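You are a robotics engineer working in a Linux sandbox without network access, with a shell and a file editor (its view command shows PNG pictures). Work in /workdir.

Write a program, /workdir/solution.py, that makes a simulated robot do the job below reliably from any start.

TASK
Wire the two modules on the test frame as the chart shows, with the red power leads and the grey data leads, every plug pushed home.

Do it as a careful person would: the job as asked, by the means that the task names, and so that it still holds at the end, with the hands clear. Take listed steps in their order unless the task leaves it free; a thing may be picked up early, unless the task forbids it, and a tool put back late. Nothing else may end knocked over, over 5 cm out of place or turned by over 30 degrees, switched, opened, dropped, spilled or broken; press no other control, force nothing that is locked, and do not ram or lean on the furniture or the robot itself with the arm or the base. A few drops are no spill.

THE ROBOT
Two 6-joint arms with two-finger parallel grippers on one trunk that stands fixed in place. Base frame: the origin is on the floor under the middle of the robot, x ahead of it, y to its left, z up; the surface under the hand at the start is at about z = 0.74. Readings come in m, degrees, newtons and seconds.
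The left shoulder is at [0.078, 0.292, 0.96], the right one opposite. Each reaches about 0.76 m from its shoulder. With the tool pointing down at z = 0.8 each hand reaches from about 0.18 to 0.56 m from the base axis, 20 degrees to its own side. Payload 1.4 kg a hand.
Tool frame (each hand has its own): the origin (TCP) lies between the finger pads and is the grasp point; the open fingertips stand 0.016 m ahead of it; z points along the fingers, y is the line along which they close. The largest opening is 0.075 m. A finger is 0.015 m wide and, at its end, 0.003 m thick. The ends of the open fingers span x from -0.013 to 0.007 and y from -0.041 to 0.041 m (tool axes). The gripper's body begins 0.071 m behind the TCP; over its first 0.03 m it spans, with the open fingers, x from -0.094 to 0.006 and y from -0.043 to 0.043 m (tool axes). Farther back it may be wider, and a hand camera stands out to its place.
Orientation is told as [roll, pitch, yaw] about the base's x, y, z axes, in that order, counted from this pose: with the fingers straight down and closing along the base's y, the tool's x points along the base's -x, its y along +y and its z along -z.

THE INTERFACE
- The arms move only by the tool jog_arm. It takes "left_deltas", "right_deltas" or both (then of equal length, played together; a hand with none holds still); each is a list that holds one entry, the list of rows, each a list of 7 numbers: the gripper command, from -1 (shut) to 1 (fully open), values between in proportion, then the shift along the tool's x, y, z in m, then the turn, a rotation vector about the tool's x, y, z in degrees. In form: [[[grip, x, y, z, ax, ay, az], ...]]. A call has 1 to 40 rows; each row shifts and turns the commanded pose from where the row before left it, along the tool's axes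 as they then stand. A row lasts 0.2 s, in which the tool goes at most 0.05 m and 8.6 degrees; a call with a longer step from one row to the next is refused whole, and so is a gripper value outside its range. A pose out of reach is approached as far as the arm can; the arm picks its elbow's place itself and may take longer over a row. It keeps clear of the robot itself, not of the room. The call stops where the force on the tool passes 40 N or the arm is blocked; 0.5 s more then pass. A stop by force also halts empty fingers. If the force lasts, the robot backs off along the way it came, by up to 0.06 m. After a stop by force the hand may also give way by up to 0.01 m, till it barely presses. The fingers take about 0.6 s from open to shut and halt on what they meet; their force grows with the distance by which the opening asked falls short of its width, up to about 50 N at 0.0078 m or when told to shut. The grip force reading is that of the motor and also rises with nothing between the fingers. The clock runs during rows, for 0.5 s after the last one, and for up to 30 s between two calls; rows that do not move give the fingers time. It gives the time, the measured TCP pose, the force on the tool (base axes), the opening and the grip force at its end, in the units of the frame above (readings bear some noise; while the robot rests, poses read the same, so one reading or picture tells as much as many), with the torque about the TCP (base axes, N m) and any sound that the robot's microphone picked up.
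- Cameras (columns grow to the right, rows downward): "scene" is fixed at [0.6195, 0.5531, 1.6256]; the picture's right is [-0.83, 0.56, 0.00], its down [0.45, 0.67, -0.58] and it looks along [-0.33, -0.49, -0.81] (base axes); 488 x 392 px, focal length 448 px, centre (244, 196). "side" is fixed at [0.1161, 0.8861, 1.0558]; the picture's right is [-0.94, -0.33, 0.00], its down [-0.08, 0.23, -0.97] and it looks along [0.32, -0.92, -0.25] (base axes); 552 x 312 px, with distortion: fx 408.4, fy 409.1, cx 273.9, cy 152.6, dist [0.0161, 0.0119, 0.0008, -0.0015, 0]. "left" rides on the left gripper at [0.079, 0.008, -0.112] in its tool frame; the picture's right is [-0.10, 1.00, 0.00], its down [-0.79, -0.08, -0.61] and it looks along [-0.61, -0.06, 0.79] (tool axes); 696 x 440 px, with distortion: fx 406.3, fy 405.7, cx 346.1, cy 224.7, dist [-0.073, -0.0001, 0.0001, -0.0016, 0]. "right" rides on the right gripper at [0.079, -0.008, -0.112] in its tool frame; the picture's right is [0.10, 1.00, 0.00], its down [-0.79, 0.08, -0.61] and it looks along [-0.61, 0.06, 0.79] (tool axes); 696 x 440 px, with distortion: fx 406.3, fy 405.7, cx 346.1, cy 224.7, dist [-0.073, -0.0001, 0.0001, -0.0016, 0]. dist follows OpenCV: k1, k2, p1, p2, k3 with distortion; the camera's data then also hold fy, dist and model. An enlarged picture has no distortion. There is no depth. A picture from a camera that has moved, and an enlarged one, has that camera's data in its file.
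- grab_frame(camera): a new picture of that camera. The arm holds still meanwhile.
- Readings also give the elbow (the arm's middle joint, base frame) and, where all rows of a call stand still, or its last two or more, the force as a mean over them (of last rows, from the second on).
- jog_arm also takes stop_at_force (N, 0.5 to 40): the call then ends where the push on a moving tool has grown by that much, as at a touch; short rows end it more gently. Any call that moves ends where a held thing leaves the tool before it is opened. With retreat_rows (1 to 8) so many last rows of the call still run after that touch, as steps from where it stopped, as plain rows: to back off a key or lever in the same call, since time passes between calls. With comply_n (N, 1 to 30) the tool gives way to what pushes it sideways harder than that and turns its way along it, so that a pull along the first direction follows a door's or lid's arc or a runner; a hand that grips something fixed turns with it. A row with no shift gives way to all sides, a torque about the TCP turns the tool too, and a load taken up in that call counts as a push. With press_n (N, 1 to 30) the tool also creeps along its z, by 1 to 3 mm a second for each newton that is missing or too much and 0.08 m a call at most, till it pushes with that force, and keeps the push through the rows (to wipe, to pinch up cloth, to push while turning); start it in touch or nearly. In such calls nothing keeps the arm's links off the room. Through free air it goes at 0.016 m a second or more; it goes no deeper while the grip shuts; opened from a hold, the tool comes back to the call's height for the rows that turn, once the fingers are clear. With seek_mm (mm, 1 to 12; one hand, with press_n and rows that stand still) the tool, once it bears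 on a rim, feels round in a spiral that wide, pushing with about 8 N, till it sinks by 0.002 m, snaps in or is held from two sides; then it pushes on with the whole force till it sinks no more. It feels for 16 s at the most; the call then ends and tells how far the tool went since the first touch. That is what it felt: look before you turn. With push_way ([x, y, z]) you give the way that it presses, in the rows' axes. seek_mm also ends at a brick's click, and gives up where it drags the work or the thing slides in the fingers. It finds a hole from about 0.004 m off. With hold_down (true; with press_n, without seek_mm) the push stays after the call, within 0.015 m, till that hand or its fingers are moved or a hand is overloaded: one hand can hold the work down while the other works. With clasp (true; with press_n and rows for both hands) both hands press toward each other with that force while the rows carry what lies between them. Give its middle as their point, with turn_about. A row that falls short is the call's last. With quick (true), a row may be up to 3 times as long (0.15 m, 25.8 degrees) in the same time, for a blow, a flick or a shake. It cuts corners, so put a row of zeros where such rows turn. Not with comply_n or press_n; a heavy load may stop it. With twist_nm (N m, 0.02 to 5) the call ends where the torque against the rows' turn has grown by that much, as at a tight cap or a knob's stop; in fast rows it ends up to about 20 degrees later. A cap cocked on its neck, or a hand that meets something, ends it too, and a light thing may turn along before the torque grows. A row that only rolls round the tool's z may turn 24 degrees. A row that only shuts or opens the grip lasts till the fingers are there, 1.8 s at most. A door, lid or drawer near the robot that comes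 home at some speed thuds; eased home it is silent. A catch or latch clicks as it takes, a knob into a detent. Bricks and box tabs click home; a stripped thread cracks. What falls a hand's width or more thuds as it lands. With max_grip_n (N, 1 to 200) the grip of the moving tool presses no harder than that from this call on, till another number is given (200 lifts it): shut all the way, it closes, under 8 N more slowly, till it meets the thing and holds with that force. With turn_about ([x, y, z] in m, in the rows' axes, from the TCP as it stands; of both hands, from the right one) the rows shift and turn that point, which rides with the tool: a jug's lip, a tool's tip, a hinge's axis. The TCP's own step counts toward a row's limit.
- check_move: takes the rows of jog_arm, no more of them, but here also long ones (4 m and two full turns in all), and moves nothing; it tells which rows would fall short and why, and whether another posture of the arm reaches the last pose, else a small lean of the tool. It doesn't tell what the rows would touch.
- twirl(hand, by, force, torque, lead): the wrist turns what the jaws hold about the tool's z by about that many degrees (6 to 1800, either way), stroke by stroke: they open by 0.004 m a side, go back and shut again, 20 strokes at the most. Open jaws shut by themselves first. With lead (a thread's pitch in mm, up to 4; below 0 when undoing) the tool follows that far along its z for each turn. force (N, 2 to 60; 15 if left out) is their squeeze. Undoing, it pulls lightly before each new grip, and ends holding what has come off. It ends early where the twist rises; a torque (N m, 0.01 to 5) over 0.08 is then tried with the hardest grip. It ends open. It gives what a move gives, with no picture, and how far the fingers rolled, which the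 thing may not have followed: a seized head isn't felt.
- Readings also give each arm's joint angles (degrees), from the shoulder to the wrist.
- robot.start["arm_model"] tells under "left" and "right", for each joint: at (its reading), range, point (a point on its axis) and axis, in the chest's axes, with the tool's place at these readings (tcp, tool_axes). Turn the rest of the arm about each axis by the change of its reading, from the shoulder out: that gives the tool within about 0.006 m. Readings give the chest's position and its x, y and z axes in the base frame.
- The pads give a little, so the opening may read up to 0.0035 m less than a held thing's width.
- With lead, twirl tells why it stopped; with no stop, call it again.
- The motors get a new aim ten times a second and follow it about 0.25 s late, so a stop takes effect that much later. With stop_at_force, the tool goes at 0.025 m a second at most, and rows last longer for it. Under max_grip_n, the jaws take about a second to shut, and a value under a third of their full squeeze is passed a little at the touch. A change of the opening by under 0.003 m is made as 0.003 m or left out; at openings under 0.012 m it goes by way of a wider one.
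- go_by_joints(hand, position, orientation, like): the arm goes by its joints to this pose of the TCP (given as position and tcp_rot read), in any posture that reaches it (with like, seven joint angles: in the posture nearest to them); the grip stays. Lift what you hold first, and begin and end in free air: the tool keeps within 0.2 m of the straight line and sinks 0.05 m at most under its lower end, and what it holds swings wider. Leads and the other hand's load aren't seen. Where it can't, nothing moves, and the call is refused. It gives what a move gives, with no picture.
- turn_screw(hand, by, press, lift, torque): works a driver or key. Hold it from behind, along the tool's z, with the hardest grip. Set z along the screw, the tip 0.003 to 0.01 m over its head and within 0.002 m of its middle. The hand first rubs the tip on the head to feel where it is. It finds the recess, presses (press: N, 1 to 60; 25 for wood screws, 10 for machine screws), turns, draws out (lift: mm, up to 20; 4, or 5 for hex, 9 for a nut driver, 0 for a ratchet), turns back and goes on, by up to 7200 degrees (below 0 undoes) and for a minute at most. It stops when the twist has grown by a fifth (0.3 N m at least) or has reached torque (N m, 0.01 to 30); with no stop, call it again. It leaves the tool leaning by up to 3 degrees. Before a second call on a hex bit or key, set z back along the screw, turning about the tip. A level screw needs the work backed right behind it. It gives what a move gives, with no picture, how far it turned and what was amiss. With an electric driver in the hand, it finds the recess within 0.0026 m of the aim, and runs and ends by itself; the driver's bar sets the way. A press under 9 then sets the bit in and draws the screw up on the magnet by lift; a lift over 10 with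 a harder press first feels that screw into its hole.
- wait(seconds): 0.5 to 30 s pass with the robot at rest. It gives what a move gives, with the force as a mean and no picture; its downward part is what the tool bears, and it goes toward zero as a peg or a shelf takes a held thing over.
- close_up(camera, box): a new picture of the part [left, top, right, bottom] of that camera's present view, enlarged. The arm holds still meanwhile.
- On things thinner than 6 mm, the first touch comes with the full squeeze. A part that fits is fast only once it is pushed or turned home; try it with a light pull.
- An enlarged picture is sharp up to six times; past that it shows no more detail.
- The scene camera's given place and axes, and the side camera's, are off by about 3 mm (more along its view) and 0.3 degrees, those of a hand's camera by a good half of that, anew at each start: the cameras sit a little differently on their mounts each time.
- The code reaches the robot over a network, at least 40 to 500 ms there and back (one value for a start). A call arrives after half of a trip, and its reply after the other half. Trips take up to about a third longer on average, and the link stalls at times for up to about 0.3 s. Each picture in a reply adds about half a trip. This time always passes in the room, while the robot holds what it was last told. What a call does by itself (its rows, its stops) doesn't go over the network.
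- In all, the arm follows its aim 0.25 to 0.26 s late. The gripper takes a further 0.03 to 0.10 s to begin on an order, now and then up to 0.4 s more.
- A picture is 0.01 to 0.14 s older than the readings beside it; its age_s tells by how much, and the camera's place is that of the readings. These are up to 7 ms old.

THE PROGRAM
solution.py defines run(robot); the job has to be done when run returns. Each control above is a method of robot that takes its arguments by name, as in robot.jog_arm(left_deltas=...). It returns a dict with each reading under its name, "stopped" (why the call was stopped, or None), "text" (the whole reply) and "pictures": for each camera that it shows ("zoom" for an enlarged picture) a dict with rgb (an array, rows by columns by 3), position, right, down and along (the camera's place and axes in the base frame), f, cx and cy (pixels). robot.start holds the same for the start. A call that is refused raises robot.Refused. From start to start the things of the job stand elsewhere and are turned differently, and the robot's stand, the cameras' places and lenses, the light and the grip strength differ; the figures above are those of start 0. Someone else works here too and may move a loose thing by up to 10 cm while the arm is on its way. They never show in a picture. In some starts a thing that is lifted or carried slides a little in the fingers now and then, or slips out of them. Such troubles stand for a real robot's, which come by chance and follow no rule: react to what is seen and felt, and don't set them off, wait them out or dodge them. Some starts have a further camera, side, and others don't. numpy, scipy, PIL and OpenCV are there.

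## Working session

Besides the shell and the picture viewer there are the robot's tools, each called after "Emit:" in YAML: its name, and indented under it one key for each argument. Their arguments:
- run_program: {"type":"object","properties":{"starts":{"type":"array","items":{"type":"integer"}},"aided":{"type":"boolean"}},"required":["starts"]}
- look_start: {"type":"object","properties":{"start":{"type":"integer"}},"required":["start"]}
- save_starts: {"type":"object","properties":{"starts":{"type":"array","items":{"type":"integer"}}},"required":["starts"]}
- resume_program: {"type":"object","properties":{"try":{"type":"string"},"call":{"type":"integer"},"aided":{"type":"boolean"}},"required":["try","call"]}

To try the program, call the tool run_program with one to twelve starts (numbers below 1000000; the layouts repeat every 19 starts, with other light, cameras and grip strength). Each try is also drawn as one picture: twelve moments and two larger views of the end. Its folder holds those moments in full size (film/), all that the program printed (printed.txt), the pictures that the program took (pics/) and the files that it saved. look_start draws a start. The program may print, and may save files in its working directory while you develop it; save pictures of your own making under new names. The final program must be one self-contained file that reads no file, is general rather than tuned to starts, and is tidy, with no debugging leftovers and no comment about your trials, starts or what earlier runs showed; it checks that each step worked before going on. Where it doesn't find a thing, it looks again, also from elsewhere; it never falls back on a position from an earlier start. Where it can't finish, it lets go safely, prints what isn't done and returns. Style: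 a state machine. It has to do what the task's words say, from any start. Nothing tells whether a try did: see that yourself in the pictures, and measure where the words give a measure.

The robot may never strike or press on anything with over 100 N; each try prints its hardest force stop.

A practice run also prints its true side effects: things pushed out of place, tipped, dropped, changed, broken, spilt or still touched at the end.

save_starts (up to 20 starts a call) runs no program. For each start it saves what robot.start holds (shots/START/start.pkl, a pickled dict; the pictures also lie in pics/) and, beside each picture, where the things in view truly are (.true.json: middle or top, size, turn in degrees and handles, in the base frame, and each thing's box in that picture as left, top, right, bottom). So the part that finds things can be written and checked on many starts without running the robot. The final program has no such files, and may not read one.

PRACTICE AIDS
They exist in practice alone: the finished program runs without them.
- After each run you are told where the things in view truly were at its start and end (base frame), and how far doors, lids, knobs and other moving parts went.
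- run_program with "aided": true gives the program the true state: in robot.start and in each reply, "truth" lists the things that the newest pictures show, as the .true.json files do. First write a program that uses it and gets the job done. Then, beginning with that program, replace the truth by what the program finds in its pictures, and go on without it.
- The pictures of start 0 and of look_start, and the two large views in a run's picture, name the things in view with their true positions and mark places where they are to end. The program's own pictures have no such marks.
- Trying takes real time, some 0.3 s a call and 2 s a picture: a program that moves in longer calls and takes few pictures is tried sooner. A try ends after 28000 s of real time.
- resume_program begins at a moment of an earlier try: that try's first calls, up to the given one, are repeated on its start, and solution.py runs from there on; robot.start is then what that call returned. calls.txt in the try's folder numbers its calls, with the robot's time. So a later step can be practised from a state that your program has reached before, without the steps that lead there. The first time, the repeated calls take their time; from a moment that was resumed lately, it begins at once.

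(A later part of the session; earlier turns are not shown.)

```bash
cd /workdir; cat src/60_sight.py src/70_plugs.py src/80_find.py
```

```text
# ---------------------------------------------------------------- finding the test frame

def find_frame(view):
    """The test frame's rough pose, from the colours of its boxes; None if they aren't there."""
    step = 2 * MM
    colours, shown, places = view.from_above((0.15, -0.4), (0.7, 0.45), TABLE_Z + 37 * MM, step)
    red, green, blue = np.moveaxis(colours / (colours.sum(2, keepdims=True) + 30), 2, 0)
    marks = {"blue": blue - red, "green": 2 * (green - np.maximum(red, blue)),
             "sender": np.minimum(red, green) - blue - 0.1}
    x, y = np.meshgrid(np.arange(-80, 160, step / MM), np.arange(-200, 200, step / MM), indexing="ij")
    best_score, best = 0.04, None
    for yaw in np.arange(-24, 25, 2) * DEG:
        u, v = x * np.cos(yaw) + y * np.sin(yaw), y * np.cos(yaw) - x * np.sin(yaw)
        scores = 0
        for name, mark in marks.items():
            x0, x1, y0, y1, _ = BOXES[name]
            inside = ((u > x0) & (u < x1) & (v > y0) & (v < y1)).astype(np.float32)
            mark = (np.clip(mark, 0, 0.2) * shown).astype(np.float32)
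            scores = scores + cv2.matchTemplate(mark, inside - inside.mean(), cv2.TM_CCORR) / inside.sum() / 3
        if scores.max() > best_score:
            corner = places[np.unravel_index(scores.argmax(), scores.shape)]
            best_score = scores.max()
            best = pose(turn(Z * yaw), (corner[0] + 80 * MM, corner[1] + 200 * MM, TABLE_Z))
    return best


def levelled(frame):
    return pose(turn(Z * np.arctan2(frame[1, 0], frame[0, 0])), (*frame[:2, 3], TABLE_Z))


def fit_frame(view, frame, doubt):
    """Fits the frame's outline near its expected pose, searching as widely as the doubt asks for."""
    def outline(_):
        return FRAME_OUTLINE

    points = apply(frame, FRAME_OUTLINE[::9, :3])
    points = points[view.shows(points)]
    if len(points) < 3:
        return None
    tries = [frame @ from_step(sign * step) for step in np.linalg.cholesky(doubt).T for sign in (-1, 1)]
    moved = [view.project(apply(each @ inverse(frame), points)) - view.project(points) for each in tries]
    blur = np.sqrt((np.array(moved) ** 2).sum((0, 2)).mean() / 2)
    millimetre = view.focal[0] * MM / view.depth(points).mean()
    starts = [frame]
    if blur > 0.7 * millimetre:
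        middle, along = points.mean(0), view.pose[:3, 2]
        wide = blur > 6 * millimetre
        candidates = [pose(place=middle + along * depth) @ pose(turn(along * roll * DEG)) @ pose(place=-middle) @ frame
                      for roll in (np.arange(-7.5, 8, 1.5) if wide else (-1, 0, 1))
                      for depth in ((-0.015, 0, 0.015) if wide else (0,))]
        found = best_slide(view, outline, candidates, min(3 * blur + 4, 90), max(1.2, 0.8 * millimetre), 2)
        starts += [where for _, where in found]
    reaches = np.maximum(np.array([3.5, 2.5, 1.6, 1.2, 1.0]) * millimetre, (4, 3.5, 3, 2.5, 2.5))
    return max((Fit(view, outline, start, doubt, reaches, frame) for start in starts), key=lambda fit: fit.amount)


def fit_fingers(view, arm):
    """The fingers' true pose, from their outline in the arm's own picture."""
    def outline(_):
        return finger_outline(arm.opening)

    tool, scale = arm.camera @ inverse(arm.given_mount), view.focal[0] / 400
    candidates = [tool @ shift(-0.6 * depth, 0, 0.8 * depth) for depth in (-0.004, 0, 0.004)]
    start = pose(tool[:3, :3], best_slide(view, outline, candidates, 22 * scale, scale)[0][1][:3, 3])
    return Fit(view, outline, start, spread(0.15, 3), np.array([4, 2.5, 2, 1.5]) * scale, tool)

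# ---------------------------------------------------------------- plugs: their poses, and how to take them

HINGE_X = -2 * MM  # where along the hand's x a plug's hinge is put
HOLE_BIAS = np.array([-1.1, 0.1]) * MM  # where the nose is seen to be when it is in the hole
FINGER_REST = np.array([5.5, 0, 10]) * MM  # where the fingers rest on a box's edge while a plug is turned


def cube(place, half):
    return np.array(place) + box_corners(-half, half, -half, half, -half, half)


def lying(place, heading, tilt=0.0, roll=0.0):
    """Pose of a plug whose nose has this heading and dips by the tilt."""
    return pose(turn(Z * heading) @ turn(Y * tilt) @ np.c_[Z, -Y, X] @ turn(Z * roll), place)


def attitude(plug):
    """Heading, tilt and roll of a plug's pose."""
    return np.arctan2(plug[1, 2], plug[0, 2]), -np.arcsin(plug[2, 2]), np.arctan2(-plug[2, 1], plug[2, 0])


def wrapped(angle):
    return (angle + np.pi) % (2 * np.pi) - np.pi


def lean_of(held):
    """The angle from a held plug's nose to the fingers; it is the hand's lean when the plug stands upright."""
    return np.arctan2(held[0, 2], held[2, 2])


def merit(fit):
    return fit.support * fit.amount ** 0.3


def fit_plug(view, shape, candidates, reach, covariance, expected=None, count=4):
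    """The best fit of a plug that is within reach (mm) of one of the candidate poses; None if none shows."""
    millimetre = view.focal[0] * MM / view.depth(candidates[0][:3, 3])
    blur = max(1.2, min(0.8, 0.06 * reach + 0.1) * millimetre)
    starts = [where for _, where in best_slide(view, shape.outline, candidates, reach * millimetre, blur, count)]
    reaches = np.maximum(np.array([2.2, 1.5, 1.0, 0.7, 0.5]) * millimetre, 2.5)
    fits = [Fit(view, shape.outline, start, covariance, reaches, expected) for start in starts]
    return max(fits, key=merit, default=None)


def fit_lying(view, shape, place, headings):
    """A plug that lies near this place, rolled and tilted in any way."""
    candidates = [lying(place, heading, tilt * DEG, roll * DEG)
                  for heading in headings for tilt in (0, 16) for roll in np.arange(0, 180, 22.5)]
    fit = fit_plug(view, shape, candidates, 12, spread(15, 8), count=6)
    if fit is None or not fit.amount:
        return None
    height = apply(fit.pose, shape.corners)[:, 2].min() - TABLE_Z
    sight = unit(fit.pose[:3, 3] - view.eye)
    rested = pose(place=sight * -(height + 0.4 * MM) / sight[2]) @ fit.pose
    return fit_plug(view, shape, [rested], 1.5, spread(8, 2), rested) if height < 6 * MM else fit


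def fit_held(view, shape, tool, held, angles, reach):
    """A plug between the fingers, turned by one of the angles from where it is thought to be held."""
    centred = pose(turn(Y * lean_of(held)), held[:3, 3] * (1, 0, 1))
    sight = unit(centred[:3, 3] - apply(inverse(tool), view.eye)) * (1, 0, 1)
    depths = (-0.6 * reach * MM, 0, 0.6 * reach * MM) if reach > 3 else (0,)
    candidates = [tool @ pose(place=sight * depth) @ centred @ pose(turn(Y * angle * DEG))
                  for angle in angles for depth in depths]
    covariance = np.diag(np.r_[1.5 * DEG, max(angles) * DEG, 1.5 * DEG, reach * MM, 1 * MM, reach * MM] ** 2)
    return fit_plug(view, shape, candidates, reach + 1, covariance, tool @ centred)


class Terrain:
    """What the hand has to keep clear of: blocks that stand on the table, each in axes of its own."""

    ROOM = [(-300, 900, -900, -482, 900), (225, 900, -330, 330, 30), (255, 900, -330, 330, 100),
            (300, 900, -330, 330, 270), (-200, 900, 470, 900, 45)]

    def __init__(self, frame, seated=(), loose=()):
        self.blocks = [(frame, block) for block in (*BOXES.values(), PLATE, PANELS, *self.ROOM)]
        for kind, (x, y, z) in map(SOCKETS.get, seated):
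            self.blocks.append((frame, (x - 6.5, x + 6.5, y - BODY[kind][1], y + BODY[kind][1], z + 24)))
            self.blocks.append((frame, (x - 4, x + 4, y - 4, y + 4, z + 38)))
        for place, heading in loose:
            self.blocks.append((pose(turn(Z * heading), (*place[:2], TABLE_Z)), (-14, 20, -10, 10, 13)))

    def clearance(self, points):
        least = (points[:, 2].min() - TABLE_Z) / MM + 2
        for where, (x0, x1, y0, y1, top) in self.blocks:
            x, y, z = apply(inverse(where), points).T / MM
            least = min(least, np.maximum.reduce([x0 - x, x - x1, y0 - y, y - y1, z - top]).min())
        return least * MM

    def room_for(self, tool, opening):
        return self.clearance(apply(tool, hand_points(round(opening, 3))))

    def raised(self, tool, opening, clearance):
        """The tool's pose, raised till the hand has this clearance (by 0.1 m at most)."""
        for height in np.arange(0, 0.1, 0.005):
            if self.room_for(shift(0, 0, height) @ tool, opening) >= clearance:
                break
        return shift(0, 0, height) @ tool


class Grasp:
    """A way to take a lying plug: across which faces, and with how much of a lean toward its nose."""

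    PLAY = 12 * MM

    def __init__(self, plug, kind, quarter, lean, depth):
        self.shape = SHAPES[kind, quarter % 2 == 1]
        self.quarter, self.lean, self.depth = quarter, lean, depth
        self.opening = self.shape.width + self.PLAY
        self.plug = plug @ pose(turn(Z * quarter * np.pi / 2))
        heading, tilt, self.roll = attitude(self.plug)
        self.followed = np.clip(self.roll, -28 * DEG, 28 * DEG)
        axes = turn(Y * (90 - lean) * DEG)
        lowest = (np.array([(5, 0, 16), (-6, 0, 16), (-16.8, 0, 5)]) * MM @ axes[:, 0]).min()
        x = HINGE_X - (axes @ self.shape.hinge)[0]
        self.held = pose(axes, (x, 0, (lowest + depth * MM - x * axes[0, 0]) / axes[2, 0]))
        self.tool = lying(plug[:3, 3], heading, tilt, self.followed) @ inverse(self.held)


def plan_grasp(arm, terrain, plug, kind):
    """The best grasp that is clear and within reach, or None."""
    best, best_score = None, -np.inf
    for quarter in range(4):
        roll = abs(attitude(plug @ pose(turn(Z * quarter * np.pi / 2)))[2]) / DEG
        if roll > 60:
            continue
        for lean, depth in itertools.product(range(50, -16, -5), (4.5, 3, 1.5, 0)):
            score = min(lean, 30) + 0.1 * lean + 6 * depth - 1.5 * roll - 15 * (quarter % 2)
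            grasp = Grasp(plug, kind, quarter, lean, depth)
            heel = apply(grasp.tool, [(-0.093, side * 0.055, -0.053) for side in (-1, 1)])
            if (score > best_score and heel[:, 2].min() > TABLE_Z + 8 * MM
                    and terrain.room_for(grasp.tool, grasp.opening) > 2 * MM and arm.aim(grasp.tool)[2] > 3 * DEG):
                best, best_score = grasp, score
    return best


def plan_pivot(arm, terrain, frame, shape, held, wanted):
    """How to turn a held plug toward the wanted lean against the back of a box; None if there is no room.

    The nose meets the wall first; then the fingers come to rest on the wall's top edge and rock upright
    on it. Gives the hand's poses before they touch, those after, and the plug's pose in the hand at the end.
    """
    hinge = apply(held, shape.hinge) * (1, 0, 1)
    corners = np.array([(shape.nose[0], 0, 20), (shape.body[0], 0, 12)]) * MM - shape.hinge

    def out(tilt):
        return (corners @ turn(Y * tilt)[0]).max()

    def lean_on_wall(pitch):
        tilts = np.arange(-10, 60) * DEG
        return pitch + np.interp((FINGER_REST - hinge) @ turn(-Y * pitch)[0], list(map(out, tilts)), tilts)

    def hand(edge, pitch, point):
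        return frame @ pose(tool_axes(0, -pitch / DEG, 0), edge) @ shift(*-point)

    def paths(edge, pitches):
        first, last = lean_of(held) - pitches[0], lean_on_wall(pitches[0]) - pitches[0]
        tilts = np.linspace(first, last, 2 + int(abs(first - last) / (8 * DEG)))
        drops = np.array([corners[0] @ turn(Y * tilt)[2] for tilt in tilts])
        deepest = drops[-1] - (FINGER_REST - hinge) @ turn(-Y * pitches[0])[2]
        depths = np.interp(tilts, [last, max(last, 30 * DEG) + DEG], [deepest, 13 * MM])
        free = [hand(edge + (out(tilt) + 3 * MM * (tilt == first), 0, drop - depth), pitches[0], hinge)
                for tilt, drop, depth in zip(tilts[:-1], drops, depths)]
        return free, [hand(edge, pitch, FINGER_REST) for pitch in pitches]

    here = apply(inverse(frame), arm.tool[:3, 3])
    edges = [np.array([x1, y, top]) * MM for _, x1, y0, y1, top in (BOXES["supply"], BOXES["sender"])
             for y in np.arange(y0 + 18, y1 - 16, 6)]
    least = next((pitch for pitch in np.arange(-6, 30) * DEG if lean_on_wall(pitch) >= wanted), 30 * DEG)
    for end in least + np.arange(0, 16, 3) * DEG:
        start = max(end, min(lean_of(held) - 42 * DEG, 45 * DEG))
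        pitches = np.linspace(start, end, 2 + int((start - end) / (9 * DEG)))
        for edge in sorted(edges, key=lambda edge: abs(edge[1] - here[1])):
            free, resting = paths(edge, pitches)
            if all(terrain.room_for(pose(place=4 * MM * frame[:3, 0]) @ tool, shape.width) > 1 * MM
                   and arm.aim(tool)[2] > 2 * DEG for tool in (resting[0], resting[-1])):
                swing = pose(turn(Y * (lean_on_wall(end) + 6 * DEG - lean_of(held))))
                return free, resting, shift(*hinge - 3 * MM * X) @ swing @ shift(*-hinge) @ held
    return None


def viewpoint(arm, terrain, place, yaw):
    """A pose of the open hand from which its camera sees this place well, or None."""
    for turned, pitch in itertools.product((yaw, yaw / 2, 0), (0, -15, 15, 25, -30)):
        tool = pose(tool_axes(0, pitch, turned / DEG), place) @ shift(0.014, 0, -0.065)
        tool = terrain.raised(tool, 0.075, 12 * MM)
        eye = apply(tool, arm.mount[:3, 3])
        if (not hidden_by_box(eye, cube(place, 20), PLATFORM[0], PLATFORM[-1]).any()
                and terrain.room_for(tool, 0.075) > 10 * MM and arm.aim(tool)[2] > 3 * DEG):
            return tool
    return None


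def seat(frame, socket, yaw):
    """Pose of a plug that is home in the socket, for a hand of this yaw (degrees)."""
    return frame @ pose(tool_axes(0, 0, yaw), (np.array(SOCKETS[socket][1]) + (0, 0, 12)) * MM)


def likeliest_hole(rims):
    """Where to set the nose down, in the seat's axes, after it has met the rim at these places."""
    spots = np.stack(np.meshgrid(np.arange(-5, 5.1, 0.25), np.arange(-2.5, 2.6, 0.25)), -1) * MM
    chance = np.exp(-0.5 * (((spots - HOLE_BIAS) / (1.3 * MM, 0.6 * MM)) ** 2).sum(-1))
    for rim in rims:
        chance *= np.where(np.abs(spots - rim[:2]).max(-1) < 1.1 * MM, 0.05, 1)
    return spots.reshape(-1, 2)[cv2.GaussianBlur(chance, (0, 0), 2.5).argmax()]


def upright_grip(lean):
    """Pose in the hand of a plug that is held for pushing in."""
    axes = turn(Y * lean)
    return pose(axes, np.array([-1, 0, 16]) * MM - axes[:, 2] * 4 * MM)


def least_lean(arm, where):
    """The least lean at which the arm reaches a seat and the space over it."""
    for lean in np.arange(6, 60, 2) * DEG:
        if all(arm.aim(shift(0, 0, up) @ where @ inverse(upright_grip(lean)))[2] > 6 * DEG for up in (0, 0.035)):
            return lean
    return np.pi / 2


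# ---------------------------------------------------------------- finding loose plugs

def free_table(view, frame, places):
    """Which places lie on the part of the table where the leads are, and aren't hidden by the test frame."""
    eye, local = apply(inverse(frame), view.eye) / MM, apply(inverse(frame), places) / MM
    free = (local[..., 0] > -200) & (local[..., 0] < 230) & (np.abs(local[..., 1]) < 470)
    for x0, x1, y0, y1, top in (*BOXES.values(), PANELS, PLATE):
        free &= ~hidden_by_box(eye, local - (0, 0, 3), np.array([x0, y0, -9]), np.array([x1, y1, top]))
    return free & ~hidden_by_box(view.eye, places, PLATFORM[0], PLATFORM[-1])


def plug_spots(view, kind, frame):
    """Places on the table that stand out from it as a plug does: dark for data, bluish white for power."""
    step = 1.5 * MM
    colours, shown, places = view.from_above((0.12, -0.6), (0.64, 0.6), TABLE_Z + 7 * MM, step)
    usable = shown & free_table(view, frame, places)
    if usable.sum() < 500:
        return []
    level = np.log(colours + 8)
    mark = level[..., 2] if kind == "power" else -level.mean(2)
    mark = np.where(usable, mark - np.median(mark[usable]), 0)
    ground = (cv2.medianBlur(np.clip(128 + 80 * mark, 0, 255).astype(np.uint8), 41) - 128.0) / 80
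    contrast = cv2.GaussianBlur(((mark - ground) * usable).astype(np.float32), (0, 0), 1)
    core = cv2.erode(contrast, cv2.getStructuringElement(cv2.MORPH_ELLIPSE, (7, 7)))
    core = cv2.GaussianBlur(np.maximum(core, 0), (0, 0), 2.5)
    peaks = (core == cv2.dilate(core, np.ones((13, 13)))) & (core > 0.04) & usable
    return sorted(zip(core[peaks], places[peaks]), key=lambda spot: -spot[0])[:8]


def spot_plugs(view, kind, frame):
    """The loose plugs that a view from afar shows: how sure each is, its place and its heading."""
    shape, plugs = SHAPES[kind, False], []
    for spot in plug_spots(view, kind, frame):
        candidates = [lying(spot, heading * DEG, 0, roll * DEG) for heading in range(0, 360, 15) for roll in (0, 60, 120)]
        fit = fit_plug(view, shape, candidates, 8, spread(8, 2), count=5)
        if fit is not None and fit.amount:
            sight = fit.pose[:3, 3] - view.eye
            plugs.append((merit(fit), view.eye + sight * (spot[2] - view.eye[2]) / sight[2], attitude(fit.pose)[0]))
    return plugs


def unlike_a_pair(one, other):
    """How far (mm) two plugs, each a place and a heading, are from lying side by side like those of one lead."""
    turned = wrapped(one[1] - other[1])
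    along, across, _ = turn(-Z * (other[1] + turned / 2)) @ (one[0] - other[0]) / MM
    return np.linalg.norm([along, abs(across) - 42, 0.3 * turned / DEG])


def mate_of(plug, others):
    """Which of three plugs is this one's mate, if both leads lie as they were put down."""
    return int(np.argmin([unlike_a_pair(plug, others[k]) + unlike_a_pair(others[k - 1], others[k - 2])
                          for k in range(3)]))


def pick_plug(plugs, frame, spare_lead):
    """Which plug to take: the mate of the one that is home, or else the one nearest to the frame's middle."""
    if len(plugs) == 3:
        def misfit(pair):
            moved = min(sum(np.linalg.norm(now[0] - then[0]) for now, then in zip(pair, order))
                        for order in (spare_lead, spare_lead[::-1]))
            return unlike_a_pair(*pair) + min(0.5 * moved / MM, 15)
        return int(np.argmin([misfit((plugs[k - 1], plugs[k - 2])) for k in range(3)]))
    return int(np.argmin([abs(apply(inverse(frame), place)[1]) for place, _ in plugs]))
```

```bash
cd /workdir; cat src/90_job.py; cat w/dev.py w/spy.py w/b w/build.sh; nproc; free -g
```

```text
# ---------------------------------------------------------------- the job

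# The chart's leads in the order of work, each with a free socket in which a plug can wait for the other hand.
WIRING = [("green OUT", "blue IN", "X"), ("C", "green 5 V", "B"), ("blue 5 V", "A", "B"), ("Y", "green IN", "X")]
OWN_HAND = {"power": "left", "data": "right"}
PIVOT_GRIP = 1
NOSE_TIP = shift(0, 0, 20 * MM)
CALIBRATION_POSES = [((0, 0, 0), (-0.05, 0.04, 0.22)), ((0, 20, 0), (-0.04, 0.1, 0.12)),
                     ((0, -45, 0), (-0.02, 0.08, 0.12)), ((0, -45, 0), (0, -0.06, 0.12)),
                     ((0, 10, -40), (-0.02, 0.1, 0.16)), ((0, 0, 30), (-0.02, -0.05, 0.15))]


class Setback(Exception):
    """A step didn't work."""


class Job:
    """The state machine. Each state is a method that gives the next one."""

    def __init__(self, robot):
        self.rig = Rig(robot)
        self.frame = self.arm = self.shape = self.held = None
        self.leads = list(WIRING)
        self.seated, self.used, self.loose, self.spare_lead = [], [], [], []
        self.setbacks = 0

    def run(self):
        state = self.calibrate
        while state:
            try:
                state = state()
            except Setback as setback:
                print("Setback:", setback)
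                state = self.recover

    # ---- helpers

    @property
    def kind(self):
        return SOCKETS[self.leads[0][0]][0]

    @property
    def terrain(self):
        return Terrain(self.frame, self.seated, self.loose)

    def check(self, stopped):
        if stopped:
            raise Setback(stopped)

    def travel(self, goal, clearance, stride=0.03):
        """Takes the hand to a pose, passing over everything by the clearance."""
        arm, terrain = self.arm, self.terrain
        points = hand_points(round(arm.opening, 3))[::3]
        if self.held is not None:
            points = np.vstack([points, apply(self.held, self.shape.corners)])
        start = arm.tool
        lowest = max(start[2, 3], goal[2, 3])
        for level in lowest + np.arange(0, max(TABLE_Z + 0.26 - lowest, 0.001), 0.012):
            ends = [shift(0, 0, level - end[2, 3]) @ end for end in (start, goal)]
            if all(terrain.clearance(apply(between(*ends, part), points) - Z * clearance) > 2 * MM
                   for part in np.linspace(0, 1, 11)):
                break
        self.check(self.rig.sweep(arm, *ends, goal, stride=stride))

    def park(self, arm):
        self.arm = arm
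        place = (0.22, self.frame[1, 3] * 0.5 + 0.33 * SIDE[arm.hand], 1.02)
        self.travel(pose(tool_axes(0, 0, 0), place), 0.12, 0.04)

    def take_over(self, arm):
        """Makes this the working arm, with the other one out of its way."""
        if self.arm is not arm:
            self.park(self.arm)
            self.arm = arm

    def sight_frame(self):
        """Refits the arm's errors with a look at the test frame; tells whether it was seen well."""
        view = self.rig.look(self.arm)
        fit = fit_frame(view, self.frame, self.arm.doubt(self.frame))
        seen = fit is not None and fit.support > 0.4 and fit.amount > 20
        if seen:
            self.arm.learn(view, fit, self.frame)
        return seen

    def look_at_held(self):
        return self.rig.look(self.arm, cube(apply(self.arm.tool @ self.held, Z * 2 * MM), 27))

    def sight_held(self, *tools):
        """Refits the held plug's pose from here and from these poses, whose backgrounds blend away."""
        arm, views = self.arm, [self.look_at_held()]
        for tool in tools:
            self.check(self.rig.move(arm, tool))
            views.append(self.look_at_held())
        view = views[-1]
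        view.rgb = (np.max if self.kind == "data" else np.min)([each.rgb for each in views], axis=0)
        fit = fit_held(view, self.shape, arm.tool, self.held, range(-15, 16, 5), 4)
        if fit.support < 0.8:
            fit = max(fit, fit_held(view, self.shape, arm.tool, self.held, range(-40, 61, 5), 9), key=merit)
        if fit.support < 0.6:
            raise Setback("the plug in the hand can't be made out")
        self.held = inverse(arm.tool) @ fit.pose

    def sight_miss(self):
        """The step from where the nose's tip is at home to where it is."""
        view, plug = self.look_at_held(), self.arm.tool @ self.held
        for hull in self.shape.hulls:
            view.block(apply(plug, hull), 8)
        fit = fit_frame(view, self.frame, self.arm.doubt(self.frame))
        frame = fit.pose if fit is not None and fit.support > 0.4 else self.frame
        return step_between(seat(frame, self.socket, self.yaw) @ NOSE_TIP, plug @ NOSE_TIP)

    def best_seat(self, arm, socket, edgewise):
        """The least lean at which the arm reaches the socket, and the hand's yaw for it."""
        yaws = (-90 * SIDE[arm.hand], 90 * SIDE[arm.hand]) if edgewise else (0,)
        return min(((least_lean(arm, seat(self.frame, socket, yaw)), yaw) for yaw in yaws), key=lambda way: way[0])

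    def loosen(self, force):
        self.rig.jog(self.arm, [STILL] * 5, max_grip_n=force)

    # ---- states

    def calibrate(self):
        """Finds the test frame, and learns how each arm's readings differ from the truth."""
        rig = self.rig
        self.frame = find_frame(View(rig.robot.start["pictures"]["scene"]))
        for arm in rig.arms.values():
            self.park(arm)
        view = View(rig.picture("scene"))
        rough = find_frame(view)
        view = View(rig.picture("scene", view.box_round(apply(rough, box_corners(-70, 140, -180, 180, 0, 40)))))
        doubt = np.diag(np.r_[0.3 * DEG, 0.3 * DEG, 2 * DEG, 8 * MM, 8 * MM, 2 * MM] ** 2)
        self.frame = levelled(fit_frame(view, rough, doubt).pose)
        for arm in rig.arms.values():
            self.take_over(arm)
            view = rig.look(arm, apply(arm.tool, box_corners(-20, 10, -62, 62, -20, 20)), blocking=False)
            arm.mount = inverse(fit_fingers(view, arm).pose) @ arm.camera
            arm.grip, side = -1.0, SIDE[arm.hand]
            for (roll, pitch, yaw), (x, y, z) in CALIBRATION_POSES:
                self.travel(self.frame @ pose(tool_axes(roll, pitch, yaw * side), (x, y * side, z)), 0.02, 0.04)
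                self.sight_frame()
        return self.choose

    def choose(self):
        """Decides what to do next for the lead in work."""
        if not self.leads:
            return self.finish
        self.missing = [socket for socket in self.leads[0][:2] if socket not in self.used]
        if not self.missing:
            self.leads, self.used = self.leads[1:], []
            return self.choose
        return self.unplug if len(self.used) == 2 else self.survey

    def survey(self):
        """Finds the loose plugs of the lead's kind, and picks the one to take."""
        self.take_over(self.rig.arms[OWN_HAND[self.kind]])
        count = 2 * sum(SOCKETS[lead[0]][0] == self.kind for lead in self.leads) - len(self.used)
        plugs = self.find_plugs(count)
        if len(plugs) < count:
            raise Setback(f"found only {len(plugs)} of {count} loose {self.kind} plugs")
        self.place, self.heading = plugs.pop(pick_plug(plugs, self.frame, self.spare_lead))
        self.loose = plugs
        if count == 4:
            self.spare_lead = [plug for k, plug in enumerate(plugs) if k != mate_of((self.place, self.heading), plugs)]
        return self.inspect

    def inspect(self):
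        """Takes a close look at the plug and plans the grasp."""
        arm, terrain, shape = self.arm, self.terrain, SHAPES[self.kind, False]
        tool = viewpoint(arm, terrain, self.place, np.clip(wrapped(self.heading - np.pi), -60 * DEG, 60 * DEG))
        if tool is None:
            raise Setback("no view of the plug")
        arm.grip = 1.0
        self.travel(tool, 0.05)
        view = self.rig.look(arm, cube(self.place, 30))
        fit = fit_lying(view, shape, self.place, self.heading + np.arange(-24, 25, 12) * DEG)
        if fit is None or fit.support < 0.6:
            raise Setback("the plug isn't where it was seen")
        self.plug = fit.pose
        self.grasp = plan_grasp(arm, terrain, self.plug, self.kind)
        if self.grasp is None:
            raise Setback("no clear grasp of the plug")
        return self.take

    def take(self):
        """Looks again from just above, closes the fingers on the plug and lifts it."""
        rig, arm, grasp = self.rig, self.arm, self.grasp
        arm.grip = float(grasp.opening / 0.0375 - 1)
        self.travel(shift(0, 0, 0.022) @ grasp.tool, 0.005, 0.02)
        view = rig.look(arm, cube(self.plug[:3, 3], 26))
        tries = [self.plug @ pose(turn(X * angle * DEG)) for angle in (-4, 0, 4)]
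        level = pose(self.plug[:3, :3].T)
        covariance = adjoint(level) @ np.diag(np.r_[3 * DEG, 3 * DEG, 5 * DEG, 5 * MM, 5 * MM, 0.5 * MM] ** 2) @ adjoint(level).T
        fit = fit_plug(view, SHAPES[self.kind, False], tries, 6, covariance, self.plug)
        if fit is None or fit.support < 0.55:
            raise Setback("the plug isn't where it was seen")
        grasp = plan_grasp(arm, self.terrain, fit.pose, self.kind)
        if grasp is None or grasp.shape is not self.grasp.shape:
            grasp = Grasp(fit.pose, self.kind, self.grasp.quarter, self.grasp.lean, self.grasp.depth)
        self.grasp = grasp
        self.check(rig.move(arm, shift(0, 0, 0.016) @ grasp.tool, shift(0, 0, 0.003) @ grasp.tool, stride=0.006))
        rig.move(arm, grasp.tool, stride=0.003, stop_at_force=10)
        rig.set_opening(arm, 0, max_grip_n=200)
        self.shape, self.held = grasp.shape, inverse(arm.tool) @ grasp.plug
        self.check(rig.move(arm, shift(0, 0, 0.025) @ arm.tool))
        if abs(arm.opening + 1 * MM - self.shape.width) > 2.5 * MM:
            raise Setback("the plug isn't held by its faces")
        self.sight_held()
        return self.assign

    def assign(self):
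        """Picks the socket for the plug in the hand."""
        first, _, spare = self.leads[0]
        far_in = not self.used and abs(SOCKETS[first][1][1]) < 60
        for self.socket in ([] if far_in else self.missing) + [spare]:
            self.least_lean, self.yaw = self.best_seat(self.arm, self.socket, self.shape.edgewise)
            if self.least_lean <= 22 * DEG:
                break
        return self.pivot

    def pivot(self):
        """Turns the lightly held plug in the fingers, by its nose against the side of a box."""
        rig, arm = self.rig, self.arm
        plan = plan_pivot(arm, self.terrain, self.frame, self.shape, self.held, self.least_lean)
        if plan is None:
            raise Setback("no free wall to turn the plug against")
        free, resting, turned = plan
        self.travel(shift(0, 0, 0.04) @ free[0], 0.012, 0.02)
        self.sight_frame()
        self.check(rig.move(arm, shift(0, 0, 0.006) @ free[0], stride=0.006))
        self.loosen(PIVOT_GRIP)
        self.check(rig.move(arm, free[0], stride=0.003))
        arm.command = arm.reading
        for tool in free[1:] + [tool @ shift(3 * MM, 0, -0.5 * MM) for tool in resting + resting[-1:]]:
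            self.check(rig.move(arm, tool, stride=0.003, swing=2 * DEG))
        away = 0.003 * self.frame[:3, 0]
        self.check(rig.follow(arm, [arm.command, pose(place=away) @ arm.reading], 0.01, 5 * DEG))
        self.loosen(200)
        self.held = turned
        self.check(rig.move(arm, pose(place=away + 0.004 * Z) @ arm.tool, pose(place=away + 0.045 * Z) @ arm.tool))
        return self.present

    def present(self):
        """Brings the plug over its socket, and checks how it stands in the fingers."""
        tool = seat(self.frame, self.socket, self.yaw) @ inverse(self.held)
        back = unit(tool[:3, 0] * (1, 1, 0))
        hovers = [pose(place=(back * away + Z * up) * MM) @ tool for away, up in ((10, 40), (22, 20), (0, 26))]
        self.travel(hovers[0], 0.012, 0.02)
        self.sight_frame()
        self.sight_held(*hovers[1:])
        return self.pivot if lean_of(self.held) > max(self.least_lean + 12 * DEG, 42 * DEG) else self.insert

    def insert(self):
        """Sets the nose into the hole by sight and pushes the plug home."""
        rig, arm, rims = self.rig, self.arm, []
        home = seat(self.frame, self.socket, self.yaw) @ NOSE_TIP
        trim = np.zeros(6)
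        for _ in range(5):
            spot = np.r_[0, 0, 0, likeliest_hole(rims), 0]
            for _ in range(4):
                for height in (15, 10):
                    tip = shift(0, 0, height * MM) @ home @ from_step(spot + trim)
                    self.check(rig.move(arm, tip @ inverse(self.held @ NOSE_TIP), stride=0.003))
                miss = (self.sight_miss() - spot) * (1, 1, 1, 1, 1, 0)
                trim -= 0.5 * miss
                if np.abs(miss[3:]).max() < 0.8 * MM:
                    break
            rig.heard, down = "", (arm.tool[:3, :3].T @ -Z).tolist()
            rig.jog(arm, [STILL] * 8, press_n=30, push_way=down)
            rig.jog(arm, [STILL] * 4, press_n=3, push_way=down)
            rims.append(self.sight_miss()[3:])
            if "snap" in rig.heard:
                return self.release
            self.check(rig.move(arm, shift(0, 0, 0.006) @ arm.tool, stride=0.003))
            if abs(rims[-1][2] + 8 * MM) > 3 * MM:
                break
        self.setbacks += 1
        return self.present if self.setbacks < 5 else None

    def release(self):
        """Lets go of the seated plug and draws back from it."""
        rig, arm = self.rig, self.arm
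        self.seated.append(self.socket)
        self.used.append(self.socket)
        rig.set_opening(arm, self.shape.width + 16 * MM)
        self.held = None
        back = unit(arm.tool[:3, 0] * (1, 1, 0))
        self.check(rig.move(arm, pose(place=0.01 * (back + Z)) @ arm.tool, pose(place=0.035 * (back + Z)) @ arm.tool))
        print(f"A {self.kind} plug is home in {self.socket}.")
        return self.choose

    def unplug(self):
        """Takes the waiting plug from the free socket, with the hand that best reaches its own socket."""
        rig, spare, self.socket, self.yaw = self.rig, self.leads[0][2], self.missing[0], 0
        leans = {hand: max(self.best_seat(arm, socket, False)[0] for socket in (spare, self.socket))
                 for hand, arm in rig.arms.items()}
        arm = rig.arms[min(leans, key=leans.get)]
        self.take_over(arm)
        self.least_lean, self.shape = leans[arm.hand], SHAPES[self.kind, False]
        held, where = upright_grip(max(self.least_lean + 3 * DEG, 20 * DEG)), seat(self.frame, spare, 0)
        tool = where @ inverse(held)
        arm.grip = float((self.shape.width + 16 * MM) / 0.0375 - 1)
        self.travel(shift(-0.03, 0, 0.012) @ tool, 0.06)
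        self.sight_frame()
        self.check(rig.move(arm, shift(0, 0, 0.002) @ tool, stride=0.006))
        self.check(rig.move(arm, tool))
        rig.set_opening(arm, 0, max_grip_n=200)
        if abs(arm.opening + 1 * MM - self.shape.width) > 2.5 * MM:
            raise Setback("the plug isn't held by its faces")
        self.held, rig.heard = inverse(arm.tool) @ where, ""
        rig.move(arm, shift(0, 0, 0.03) @ arm.tool, stride=0.003)
        if "pop" not in rig.heard:
            raise Setback("the plug doesn't come out")
        self.seated.remove(spare)
        self.used.remove(spare)
        return self.present

    def recover(self):
        return None

    def finish(self):
        self.park(self.arm)
        print("All leads are plugged in.")


def run(robot):
    Job(robot).run()

# ---- development wrappers
import time as _t, sys as _sys
_LOG=open('log.txt','w');_J=[None]
def log(*a): print('[%d]'%_J[0].rig.robot.n,*a,file=_LOG,flush=True)
def _wrap(name,after):
    f=globals()[name]
    def g(*a,**k):
        t=_t.process_time();r=f(*a,**k);after(r,_t.process_time()-t,*a,**k);return r
    globals()[name]=g
def _a_frame(f,t,v,F,d):
    if f is None: log('  frame none');dots(v,name='frame');return
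    log('  frame',_N[0],sv(step_between(F,f.pose)),'%.2f %d'%(f.support,f.amount));dots(v,f,name='frame',text='%.2f'%f.support)
def _a_plug(f,t,v,shape,C,*a,**k):
    if f is None: log('  plug none');dots(v,name='plug');return
    log('  plug',_N[0],f.pose[:3,3]*1e3,np.array(attitude(f.pose))/DEG,'%.2f %d %.1fs'%(f.support,f.amount,t));dots(v,f,name='plug',text='%.2f'%f.support)
def _a_held(f,t,v,shape,tool,*a):
    if f is not None: H=inverse(tool)@f.pose;log('  held lean %.1f'%(lean_of(H)/DEG),H[:3,3]*1e3,'open %.1f'%(_J[0].arm.opening*1e3))
def _a_grasp(g,t,*a): log('  grasp',g and (g.quarter,g.lean,g.depth,round(g.roll/DEG)),'%.1fs'%t)
_wrap('fit_frame',_a_frame);_wrap('fit_plug',_a_plug);_wrap('fit_held',_a_held);_wrap('plan_grasp',_a_grasp)
def _method(cls,name,before=None,after=None):
    f=getattr(cls,name)
    def g(s,*a,**k):
        if before: before(s,*a,**k)
        r=f(s,*a,**k)
        if after: after(s,r,*a,**k)
        return r
    g.__name__=name;setattr(cls,name,g)
STATES='choose survey inspect take assign pivot present insert release unplug recover finish'.split()
def _enter(name):
    def f(s):
        log(name,s.arm and s.arm.hand,getattr(s,'socket',''))
        if name in('choose','pivot','present','settle','insert','inspect','survey'):
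            d={k:v for k,v in s.__dict__.items() if k not in('rig','calibrate')};_pk.dump((name,_plain(d),_plain(s.rig.arms),_N[0]),open('state%d.pkl'%s.rig.robot.n,'wb'))
    return f
def _plain(o):
    if isinstance(o,Arm): return('Arm',o.hand,o.__dict__)
    if isinstance(o,Shape): return('Shape',o.kind,o.edgewise)
    if isinstance(o,Grasp): return None
    if isinstance(o,dict): return{k:_plain(v) for k,v in o.items()}
    return o
for _n in STATES: _method(Job,_n,_enter(_n))
_method(Job,'sight_miss',after=lambda s,r:log('  miss',None if r is None else sv(r),s.arm.force))
def _a_jog(s,r,arm,steps,**k):
    if r or k.get('press_n',0)>9 or np.abs(arm.force).max()>12: log('  jog',{a:b for a,b in k.items() if a!='push_way'},arm.force,'%.1f'%(arm.opening*1e3),s.heard,(r or '')[:110])
_method(Rig,'jog',after=_a_jog)
def _b_release(s): pass
def _snapshot(s,r=None):
    v=View(s.rig.robot.start['pictures']['scene']);v=View(s.rig.picture('scene',v.box_round(apply(s.frame,box_corners(-120,220,-330,330,0,100)))));dots(v,name='scene')
def truth_plugs(s,count):
    arm=s.arm;found={}
    for p in((.22,.30,1.0),(.34,.30,1.0),(.22,.15,1.0)):
        arm.grip=-1.;s.travel(pose(tool_axes(0,8,0),(p[0],s.frame[1,3]*.5+p[1]*SIDE[arm.hand],p[2])),.1,.04)
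        rep=s.rig.robot.grab_frame(camera=arm.hand);dots(View(rep['pictures'][arm.hand]),name='over')
        for t in rep['truth']:
            if t['name']==s.kind+' plug':
                c=np.array(t['centre']);h=(t['yaw']-90)*DEG
                if all(np.linalg.norm(c-seat(s.frame,k,0)[:3,3])>.015 for k in s.seated):
                    if all(np.linalg.norm(c-o[0])>.012 for o in found.values()): found[tuple(c)]=(c,h);log('  truth',c*1e3,t['yaw'],t['tilt'])
        if len(found)>=count: break
    _snapshot(s)
    return list(found.values())
if not hasattr(Job,'find_plugs'): Job.find_plugs=truth_plugs
RESUME=None
def run(robot):
    if RESUME is None: j=_J[0]=Job(Spy(robot));j.run()
    else:
        name,d,arms,n=_pk.load(open('/workdir/runs/%s/state%d.pkl'%RESUME,'rb'));j=_J[0]=Job.__new__(Job);r=j.rig=Rig.__new__(Rig);r.robot=Spy(robot);r.robot.n=RESUME[1];r.heard='';r.arms={}
        r.robot.start=_pk.load(open('/workdir/shots/0/start.pkl','rb'))
        for h in HANDS: a=r.arms[h]=Arm.__new__(Arm);a.__dict__=arms[h][2]
        for k,v in d.items(): setattr(j,k,r.arms[v[1]] if isinstance(v,tuple) and v[:1]==('Arm',) else SHAPES[v[1:]] if isinstance(v,tuple) and v[:1]==('Shape',) else v)
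        j.calibrate=getattr(j,name);j.run()
    _snapshot(j)

import pickle as _pk
np.set_printoptions(precision=1,suppress=True,linewidth=200)
LIMIT=1500
class Spy:
    def __init__(s,robot):
        s.r=robot;s.start=robot.start;s.Refused=robot.Refused;s.f=open('spy.pkl','wb');_pk.dump(s.start,s.f);s.n=0
    def __getattr__(s,name):
        def call(**k):
            s.n+=1;s.made=s.__dict__.get('made',0)+1
            if s.made>LIMIT: raise SystemError('call limit')
            try: rep=getattr(s.r,name)(**k)
            except s.Refused as e:
                _pk.dump((name,k,str(e)),s.f);s.f.flush();raise
            _pk.dump((name,k,rep),s.f);s.f.flush();return rep
        return call
_N=[0]
def dots(v,*fs,name=None,gain=None,text=''):
    gain=gain or min(3,150/max(20,np.percentile(v.rgb,70)))
    im=np.clip(v.rgb[:,:,::-1]*gain*(1-.25*v.blocked[...,None]),0,255).astype(np.uint8).copy()
    for f in fs:
      if f is not None and f.amount:
        for p,a in zip(v.project(apply(f.pose,f.points[:,:3])),f.agrees): cv2.circle(im,tuple(map(int,np.clip((p-.5)*8,-9e4,9e4))),9,(0,255,0) if a else (0,0,255),-1,cv2.LINE_AA,3)
    cv2.putText(im,f'{_N[0]} {name} {text}',(5,430),0,.6,(0,255,255),2)
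    if name: cv2.imwrite(f'v{_N[0]:03d}_{name}.jpg',im);_N[0]+=1
    return im
def sv(step): return step*np.r_[[1/DEG]*3,[1e3]*3]
#!/bin/bash
# b [run call] : builds the development version, resumed from a saved state if given
cd /workdir; w/build.sh w/spy.py w/dev.py $EXTRA
if [ -n "$1" ]; then echo "RESUME=('$1',$2)" >> solution.py; fi
#!/bin/bash
# build.sh [experiment.py] : concatenates the sources (plus an experiment) into solution.py
cd /workdir; cat src/[0-9]*.py > w/lib.py; cat w/lib.py $@ > solution.py; python3 -m pyflakes solution.py 2>/dev/null; python3 -c "import ast;ast.parse(open('/workdir/solution.py').read())"
2
               total        used        free      shared  buff/cache   available
Mem:               3           0           3           0           0           3
Swap:              0           0           0
```

View /workdir/start0/pics/000_scene.png

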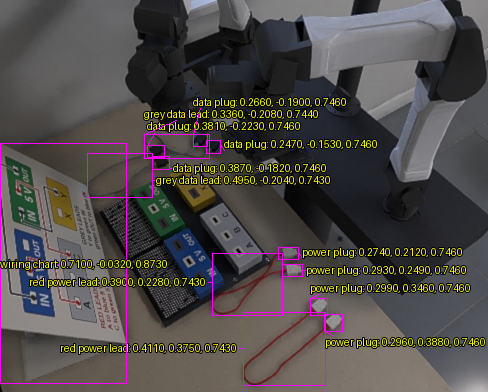

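```bash
cd /workdir; ls runs | tail -50 | tr '\n' ' '; ls w | tr '\n' ' '; cat w/t12.py w/t13.py w/mont.py w/rd.py; du -sh runs; df -h . | tail -1
```

```text
002_start0 003_start0 003_start4 003_start9 004_start0 005_start1 005_start13 005_start14 005_start15 005_start16 005_start3 005_start5 005_start7 006_start0 007_start0 008_start0 009_start0 010_start0 011_start0 012_start0 013_start0 014_start0 015_start0 016_start0 017_start0 018_start0 019_start0 020_start0 021_start0 022_start0 023_start0 024_start0 025_start0 026_start0 027_start0 028_start0 029_start0 030_start0 031_start0 032_start0 033_start0 034_start0 035_start0 036_start0 037_start0 038_start0 039_start0 040_start0 041_start0 042_start0 __pycache__ a.png b b.png ba.py ba2.py build.sh cal.py cal2.py cal_e.py data.png dev.py e1.py e10.py e11.py e12.py e2.py e3.py e4.py e5.py e6.py e7.py e8.py e9.py fr.py geo.py jl.py kin.py lib.py mont.py obs.pkl obs2.pkl over.pkl pick_e.py pl.py plugviews.pkl power.png rd.py res_e.py side.py spy.py src_old state.pkl state2.pkl t1.py t10.py t11.py t12.py t13.py t14.py t2.py t3.py t4.py t5.py t6.py t7.py t8.py t9.py x1.py x2.py x3.py import sys,pickle,time,os;sys.path.insert(0,'/workdir/w')
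from lib import *
np.set_printoptions(precision=1,suppress=True,linewidth=200)
def data():
    if os.path.exists('w/over.pkl'): return pickle.load(open('w/over.pkl','rb'))
    D=[]
    for k in (1,3,5,7,13,14,15,16):
        L=pickle.load(open('runs/005_start%d/log.pkl'%k,'rb'))
        v=View(L[0]['pic']);F=find_frame(View(pickle.load(open('shots/%d/start.pkl'%k,'rb'))['pictures']['scene']))
        F=levelled(fit_frame(v,F,np.diag(np.r_[.3*DEG,.3*DEG,2*DEG,8*MM,8*MM,2*MM]**2)).pose)
        for d in L:
            if d['tag']!='over': continue
            v=View(d['pic']);h=d['cam'];tool=pose(tool_axes(*d['st'][h+'_tcp_rot']),d['st'][h+'_position'])
            for hull in gripper_hulls(0): v.block(apply(tool,hull),6)
            own=adjoint(inverse(F)@v.pose);f=fit_frame(v,F,own@spread(3,6)@own.T)
            print(k,h,f.support,f.amount)
            if f.support>.4: D.append((k,h,d['pic'],F@inverse(f.pose)@v.pose,v.blocked,F,d['truth']))
    pickle.dump(D,open('w/over.pkl','wb'));return D
import json,glob
def start_truth(k):
    T={}
    for f in glob.glob('shots/%d/pics/*.true.json'%k):
        j=json.load(open(f))
        for t in (j if isinstance(j,list) else j.get('things',j)):
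            if 'plug' in t['name']: T[tuple(t['centre'])]=t
    return list(T.values())
if __name__=='__main__':
  G=[];B=[]
  for k,h,pic,P,blocked,F,truth in data():
    truth=start_truth(k);v=View(pic,P);v.blocked=blocked;kind='power' if h=='left' else 'data';t=time.time()
    T=[x for x in truth if x['name']==kind+' plug' and v.shows(cube(x['centre'],10)).all()]
    R=spot_plugs(v,kind,F);s='%d %s %.1fs'%(k,h,time.time()-t);hit=set()
    for m,p,hd in R:
        d=[np.linalg.norm(p-x['centre']) for x in truth if x['name']==kind+' plug']
        if d and min(d)<.016:
            x=[x for x in truth if x['name']==kind+' plug'][np.argmin(d)];hit.add(tuple(x['centre']));e=wrapped(hd-(x['yaw']-90)*DEG)/DEG;s+='  %.1f(%.0f,%.0f°)'%(m,min(d)*1e3,e);G.append(m)
        else: s+='  x%.1f'%m;B.append(m)
    print(s,'MISSED %d'%sum(tuple(x['centre']) not in hit for x in T) if any(tuple(x['centre']) not in hit for x in T) else '')
  print(np.sort(G)[:12],np.sort(B)[-12:])
import sys;sys.path.insert(0,'/workdir/w')
from t12 import *
D=data();ims=[]
for i in map(int,sys.argv[1:]):
    k,h,pic,P,blocked,F,truth=D[i];v=View(pic,P);v.blocked=blocked;kind='power' if h=='left' else 'data'
    im=np.clip(v.rgb[:,:,::-1]*min(3,130/np.percentile(v.rgb,70)),0,255).astype(np.uint8).copy()
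    for x in start_truth(k): cv2.circle(im,tuple(v.project(x['centre']).astype(int).tolist()),3,(255,0,255),-1)
    for m,p,hd in spot_plugs(v,kind,F):
        a,b=v.project([p,p+.03*np.array([np.cos(hd),np.sin(hd),0])]).astype(int).tolist();cv2.line(im,a,b,(0,255,0),1);cv2.putText(im,'%.1f'%m,a,0,.5,(0,255,255),1)
    for p in v.project(apply(F,FRAME_OUTLINE[::3,:3])).astype(int).tolist(): cv2.circle(im,p,1,(0,255,0),-1)
    cv2.putText(im,'%d start %d'%(i,k),(5,430),0,.7,(0,255,255),2);ims.append(im);print(k,F[:3,3]*1e3,np.arctan2(F[1,0],F[0,0])/DEG)
while len(ims)%2: ims.append(ims[0]*0)
cv2.imwrite('w/a.png',np.vstack([np.hstack(ims[k:k+2]) for k in range(0,len(ims),2)]))
import sys, cv2, numpy as np
def mont(ims, cols, scale=1.0):
    h=max(i.shape[0] for i in ims); w=max(i.shape[1] for i in ims)
    rows=(len(ims)+cols-1)//cols
    out=np.zeros((rows*h,cols*w,3),np.uint8)
    for k,i in enumerate(ims):
        r,c=divmod(k,cols); out[r*h:r*h+i.shape[0],c*w:c*w+i.shape[1]]=i
    if scale!=1: out=cv2.resize(out,None,fx=scale,fy=scale,interpolation=cv2.INTER_AREA if scale<1 else cv2.INTER_CUBIC)
    return out
if __name__=='__main__':
    out=sys.argv[1]; cols=int(sys.argv[2]); sc=float(sys.argv[3])
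    ims=[]
    for f in sys.argv[4:]:
        i=cv2.imread(f); cv2.putText(i,f[-28:],(5,15),0,0.45,(0,255,255),1); ims.append(i)
    cv2.imwrite(out,mont(ims,cols,sc))
import pickle
def read(run):
    f=open(f'/workdir/runs/{run}/spy.pkl','rb');st=pickle.load(f);L=[]
    while True:
        try: L.append(pickle.load(f))
        except Exception: return st,L
2.3G	runs
/dev/vda        252G  4.1G   78G   5% /
```

```bash
cd /workdir; for d in runs/005_start* runs/003_start*; do echo $d $(ls -lt --time-style=full-iso $d/pics | sed -n '2p;$p' | awk '{print $7}' | cut -c1-8) $(ls -l --time-style=full-iso $d | awk 'NR>1{print $7,$9}' | cut -c1-8,19- | tr '\n' ' '); done; ls runs/035_start0 | head -80 | tr '\n' ' '; ls -l --time-style=full-iso runs/035_start0/state*.pkl | awk '{print $7,$9}' | cut -c1-8,19- | sort | head -50
```

```text
runs/005_start1 00:00:00 00:00:00 00:00:00 calls.txt 11:01:20 film 00:00:00 film.png 11:01:16 log.pkl 11:01:15 pics 11:00:58 printed.txt 11:00:58 solution.py
runs/005_start13 00:00:00 00:00:00 00:00:00 calls.txt 11:01:19 film 00:00:00 film.png 11:01:15 log.pkl 11:01:14 pics 11:00:58 printed.txt 11:00:57 solution.py
runs/005_start14 00:00:00 00:00:00 00:00:00 calls.txt 11:01:20 film 00:00:00 film.png 11:01:16 log.pkl 11:01:15 pics 11:00:58 printed.txt 11:00:57 solution.py
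runs/005_start15 00:00:00 00:00:00 00:00:00 calls.txt 11:01:32 film 00:00:00 film.png 11:01:28 log.pkl 11:01:26 pics 11:01:09 printed.txt 11:01:09 solution.py
runs/005_start16 00:00:00 00:00:00 00:00:00 calls.txt 11:01:30 film 00:00:00 film.png 11:01:26 log.pkl 11:01:24 pics 11:01:08 printed.txt 11:01:08 solution.py
runs/005_start3 00:00:00 00:00:00 00:00:00 calls.txt 11:01:31 film 00:00:00 film.png 11:01:27 log.pkl 11:01:26 pics 11:01:10 printed.txt 11:01:09 solution.py
runs/005_start5 00:00:00 00:00:00 00:00:00 calls.txt 11:01:30 film 00:00:00 film.png 11:01:26 log.pkl 11:01:25 pics 11:01:09 printed.txt 11:01:08 solution.py
runs/005_start7 00:00:00 00:00:00 00:00:00 calls.txt 11:01:20 film 00:00:00 film.png 11:01:16 log.pkl 11:01:15 pics 11:00:58 printed.txt 11:00:58 solution.py
runs/003_start0 00:00:00 00:00:00 00:00:00 calls.txt 10:46:46 film 00:00:00 film.png 10:46:41 log.pkl 10:46:40 pics 10:46:41 printed.txt 10:45:39 solution.py
runs/003_start4 00:00:00 00:00:00 00:00:00 calls.txt 10:46:49 film 00:00:00 film.png 10:46:44 log.pkl 10:46:43 pics 10:46:44 printed.txt 10:45:39 solution.py
runs/003_start9 00:00:00 00:00:00 00:00:00 calls.txt 10:46:44 film 00:00:00 film.png 10:46:40 log.pkl 10:46:38 pics 10:46:40 printed.txt 10:45:39 solution.py
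calls.txt film film.png log.txt pics printed.txt solution.py spy.pkl state111.pkl state118.pkl state158.pkl state165.pkl state172.pkl state193.pkl state196.pkl state205.pkl state225.pkl state232.pkl state239.pkl state246.pkl state260.pkl state267.pkl state294.pkl state301.pkl state312.pkl state319.pkl state330.pkl state337.pkl state348.pkl state355.pkl state366.pkl state373.pkl state384.pkl state391.pkl state402.pkl state409.pkl state420.pkl state427.pkl state438.pkl state445.pkl state453.pkl state456.pkl state62.pkl state69.pkl state77.pkl state80.pkl state89.pkl v000_frame.jpg v001_plug.jpg v002_frame.jpg v003_frame.jpg v004_over.jpg v005_scene.jpg v006_plug.jpg v007_plug.jpg v008_plug.jpg v009_plug.jpg v010_frame.jpg v011_frame.jpg v012_plug.jpg v013_frame.jpg v014_frame.jpg v015_frame.jpg v016_frame.jpg v017_frame.jpg v018_frame.jpg v019_frame.jpg v020_frame.jpg v021_frame.jpg v022_frame.jpg v023_frame.jpg v024_frame.jpg v025_frame.jpg v026_frame.jpg v027_plug.jpg v028_frame.jpg v029_frame.jpg v030_frame.jpg v031_frame.jpg v032_frame.jpg 13:14:25 runs/035_start0/state62.pkl
13:14:43 runs/035_start0/state69.pkl
13:15:11 runs/035_start0/state77.pkl
13:15:14 runs/035_start0/state80.pkl
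13:15:27 runs/035_start0/state89.pkl
13:16:40 runs/035_start0/state111.pkl
13:16:54 runs/035_start0/state118.pkl
13:18:30 runs/035_start0/state158.pkl
13:18:51 runs/035_start0/state165.pkl
13:19:16 runs/035_start0/state172.pkl
13:20:24 runs/035_start0/state193.pkl
13:20:27 runs/035_start0/state196.pkl
13:20:39 runs/035_start0/state205.pkl
13:21:49 runs/035_start0/state225.pkl
13:22:04 runs/035_start0/state232.pkl
13:22:22 runs/035_start0/state239.pkl
13:22:34 runs/035_start0/state246.pkl
13:23:17 runs/035_start0/state260.pkl
13:23:33 runs/035_start0/state267.pkl
13:24:28 runs/035_start0/state294.pkl
13:24:38 runs/035_start0/state301.pkl
13:25:14 runs/035_start0/state312.pkl
13:25:28 runs/035_start0/state319.pkl
13:26:11 runs/035_start0/state330.pkl
13:26:25 runs/035_start0/state337.pkl
13:27:00 runs/035_start0/state348.pkl
13:27:14 runs/035_start0/state355.pkl
13:27:57 runs/035_start0/state366.pkl
13:28:11 runs/035_start0/state373.pkl
13:28:57 runs/035_start0/state384.pkl
13:29:14 runs/035_start0/state391.pkl
13:29:58 runs/035_start0/state402.pkl
13:30:14 runs/035_start0/state409.pkl
13:30:57 runs/035_start0/state420.pkl
13:31:13 runs/035_start0/state427.pkl
13:31:59 runs/035_start0/state438.pkl
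13:32:15 runs/035_start0/state445.pkl
13:32:29 runs/035_start0/state453.pkl
13:32:32 runs/035_start0/state456.pkl
```

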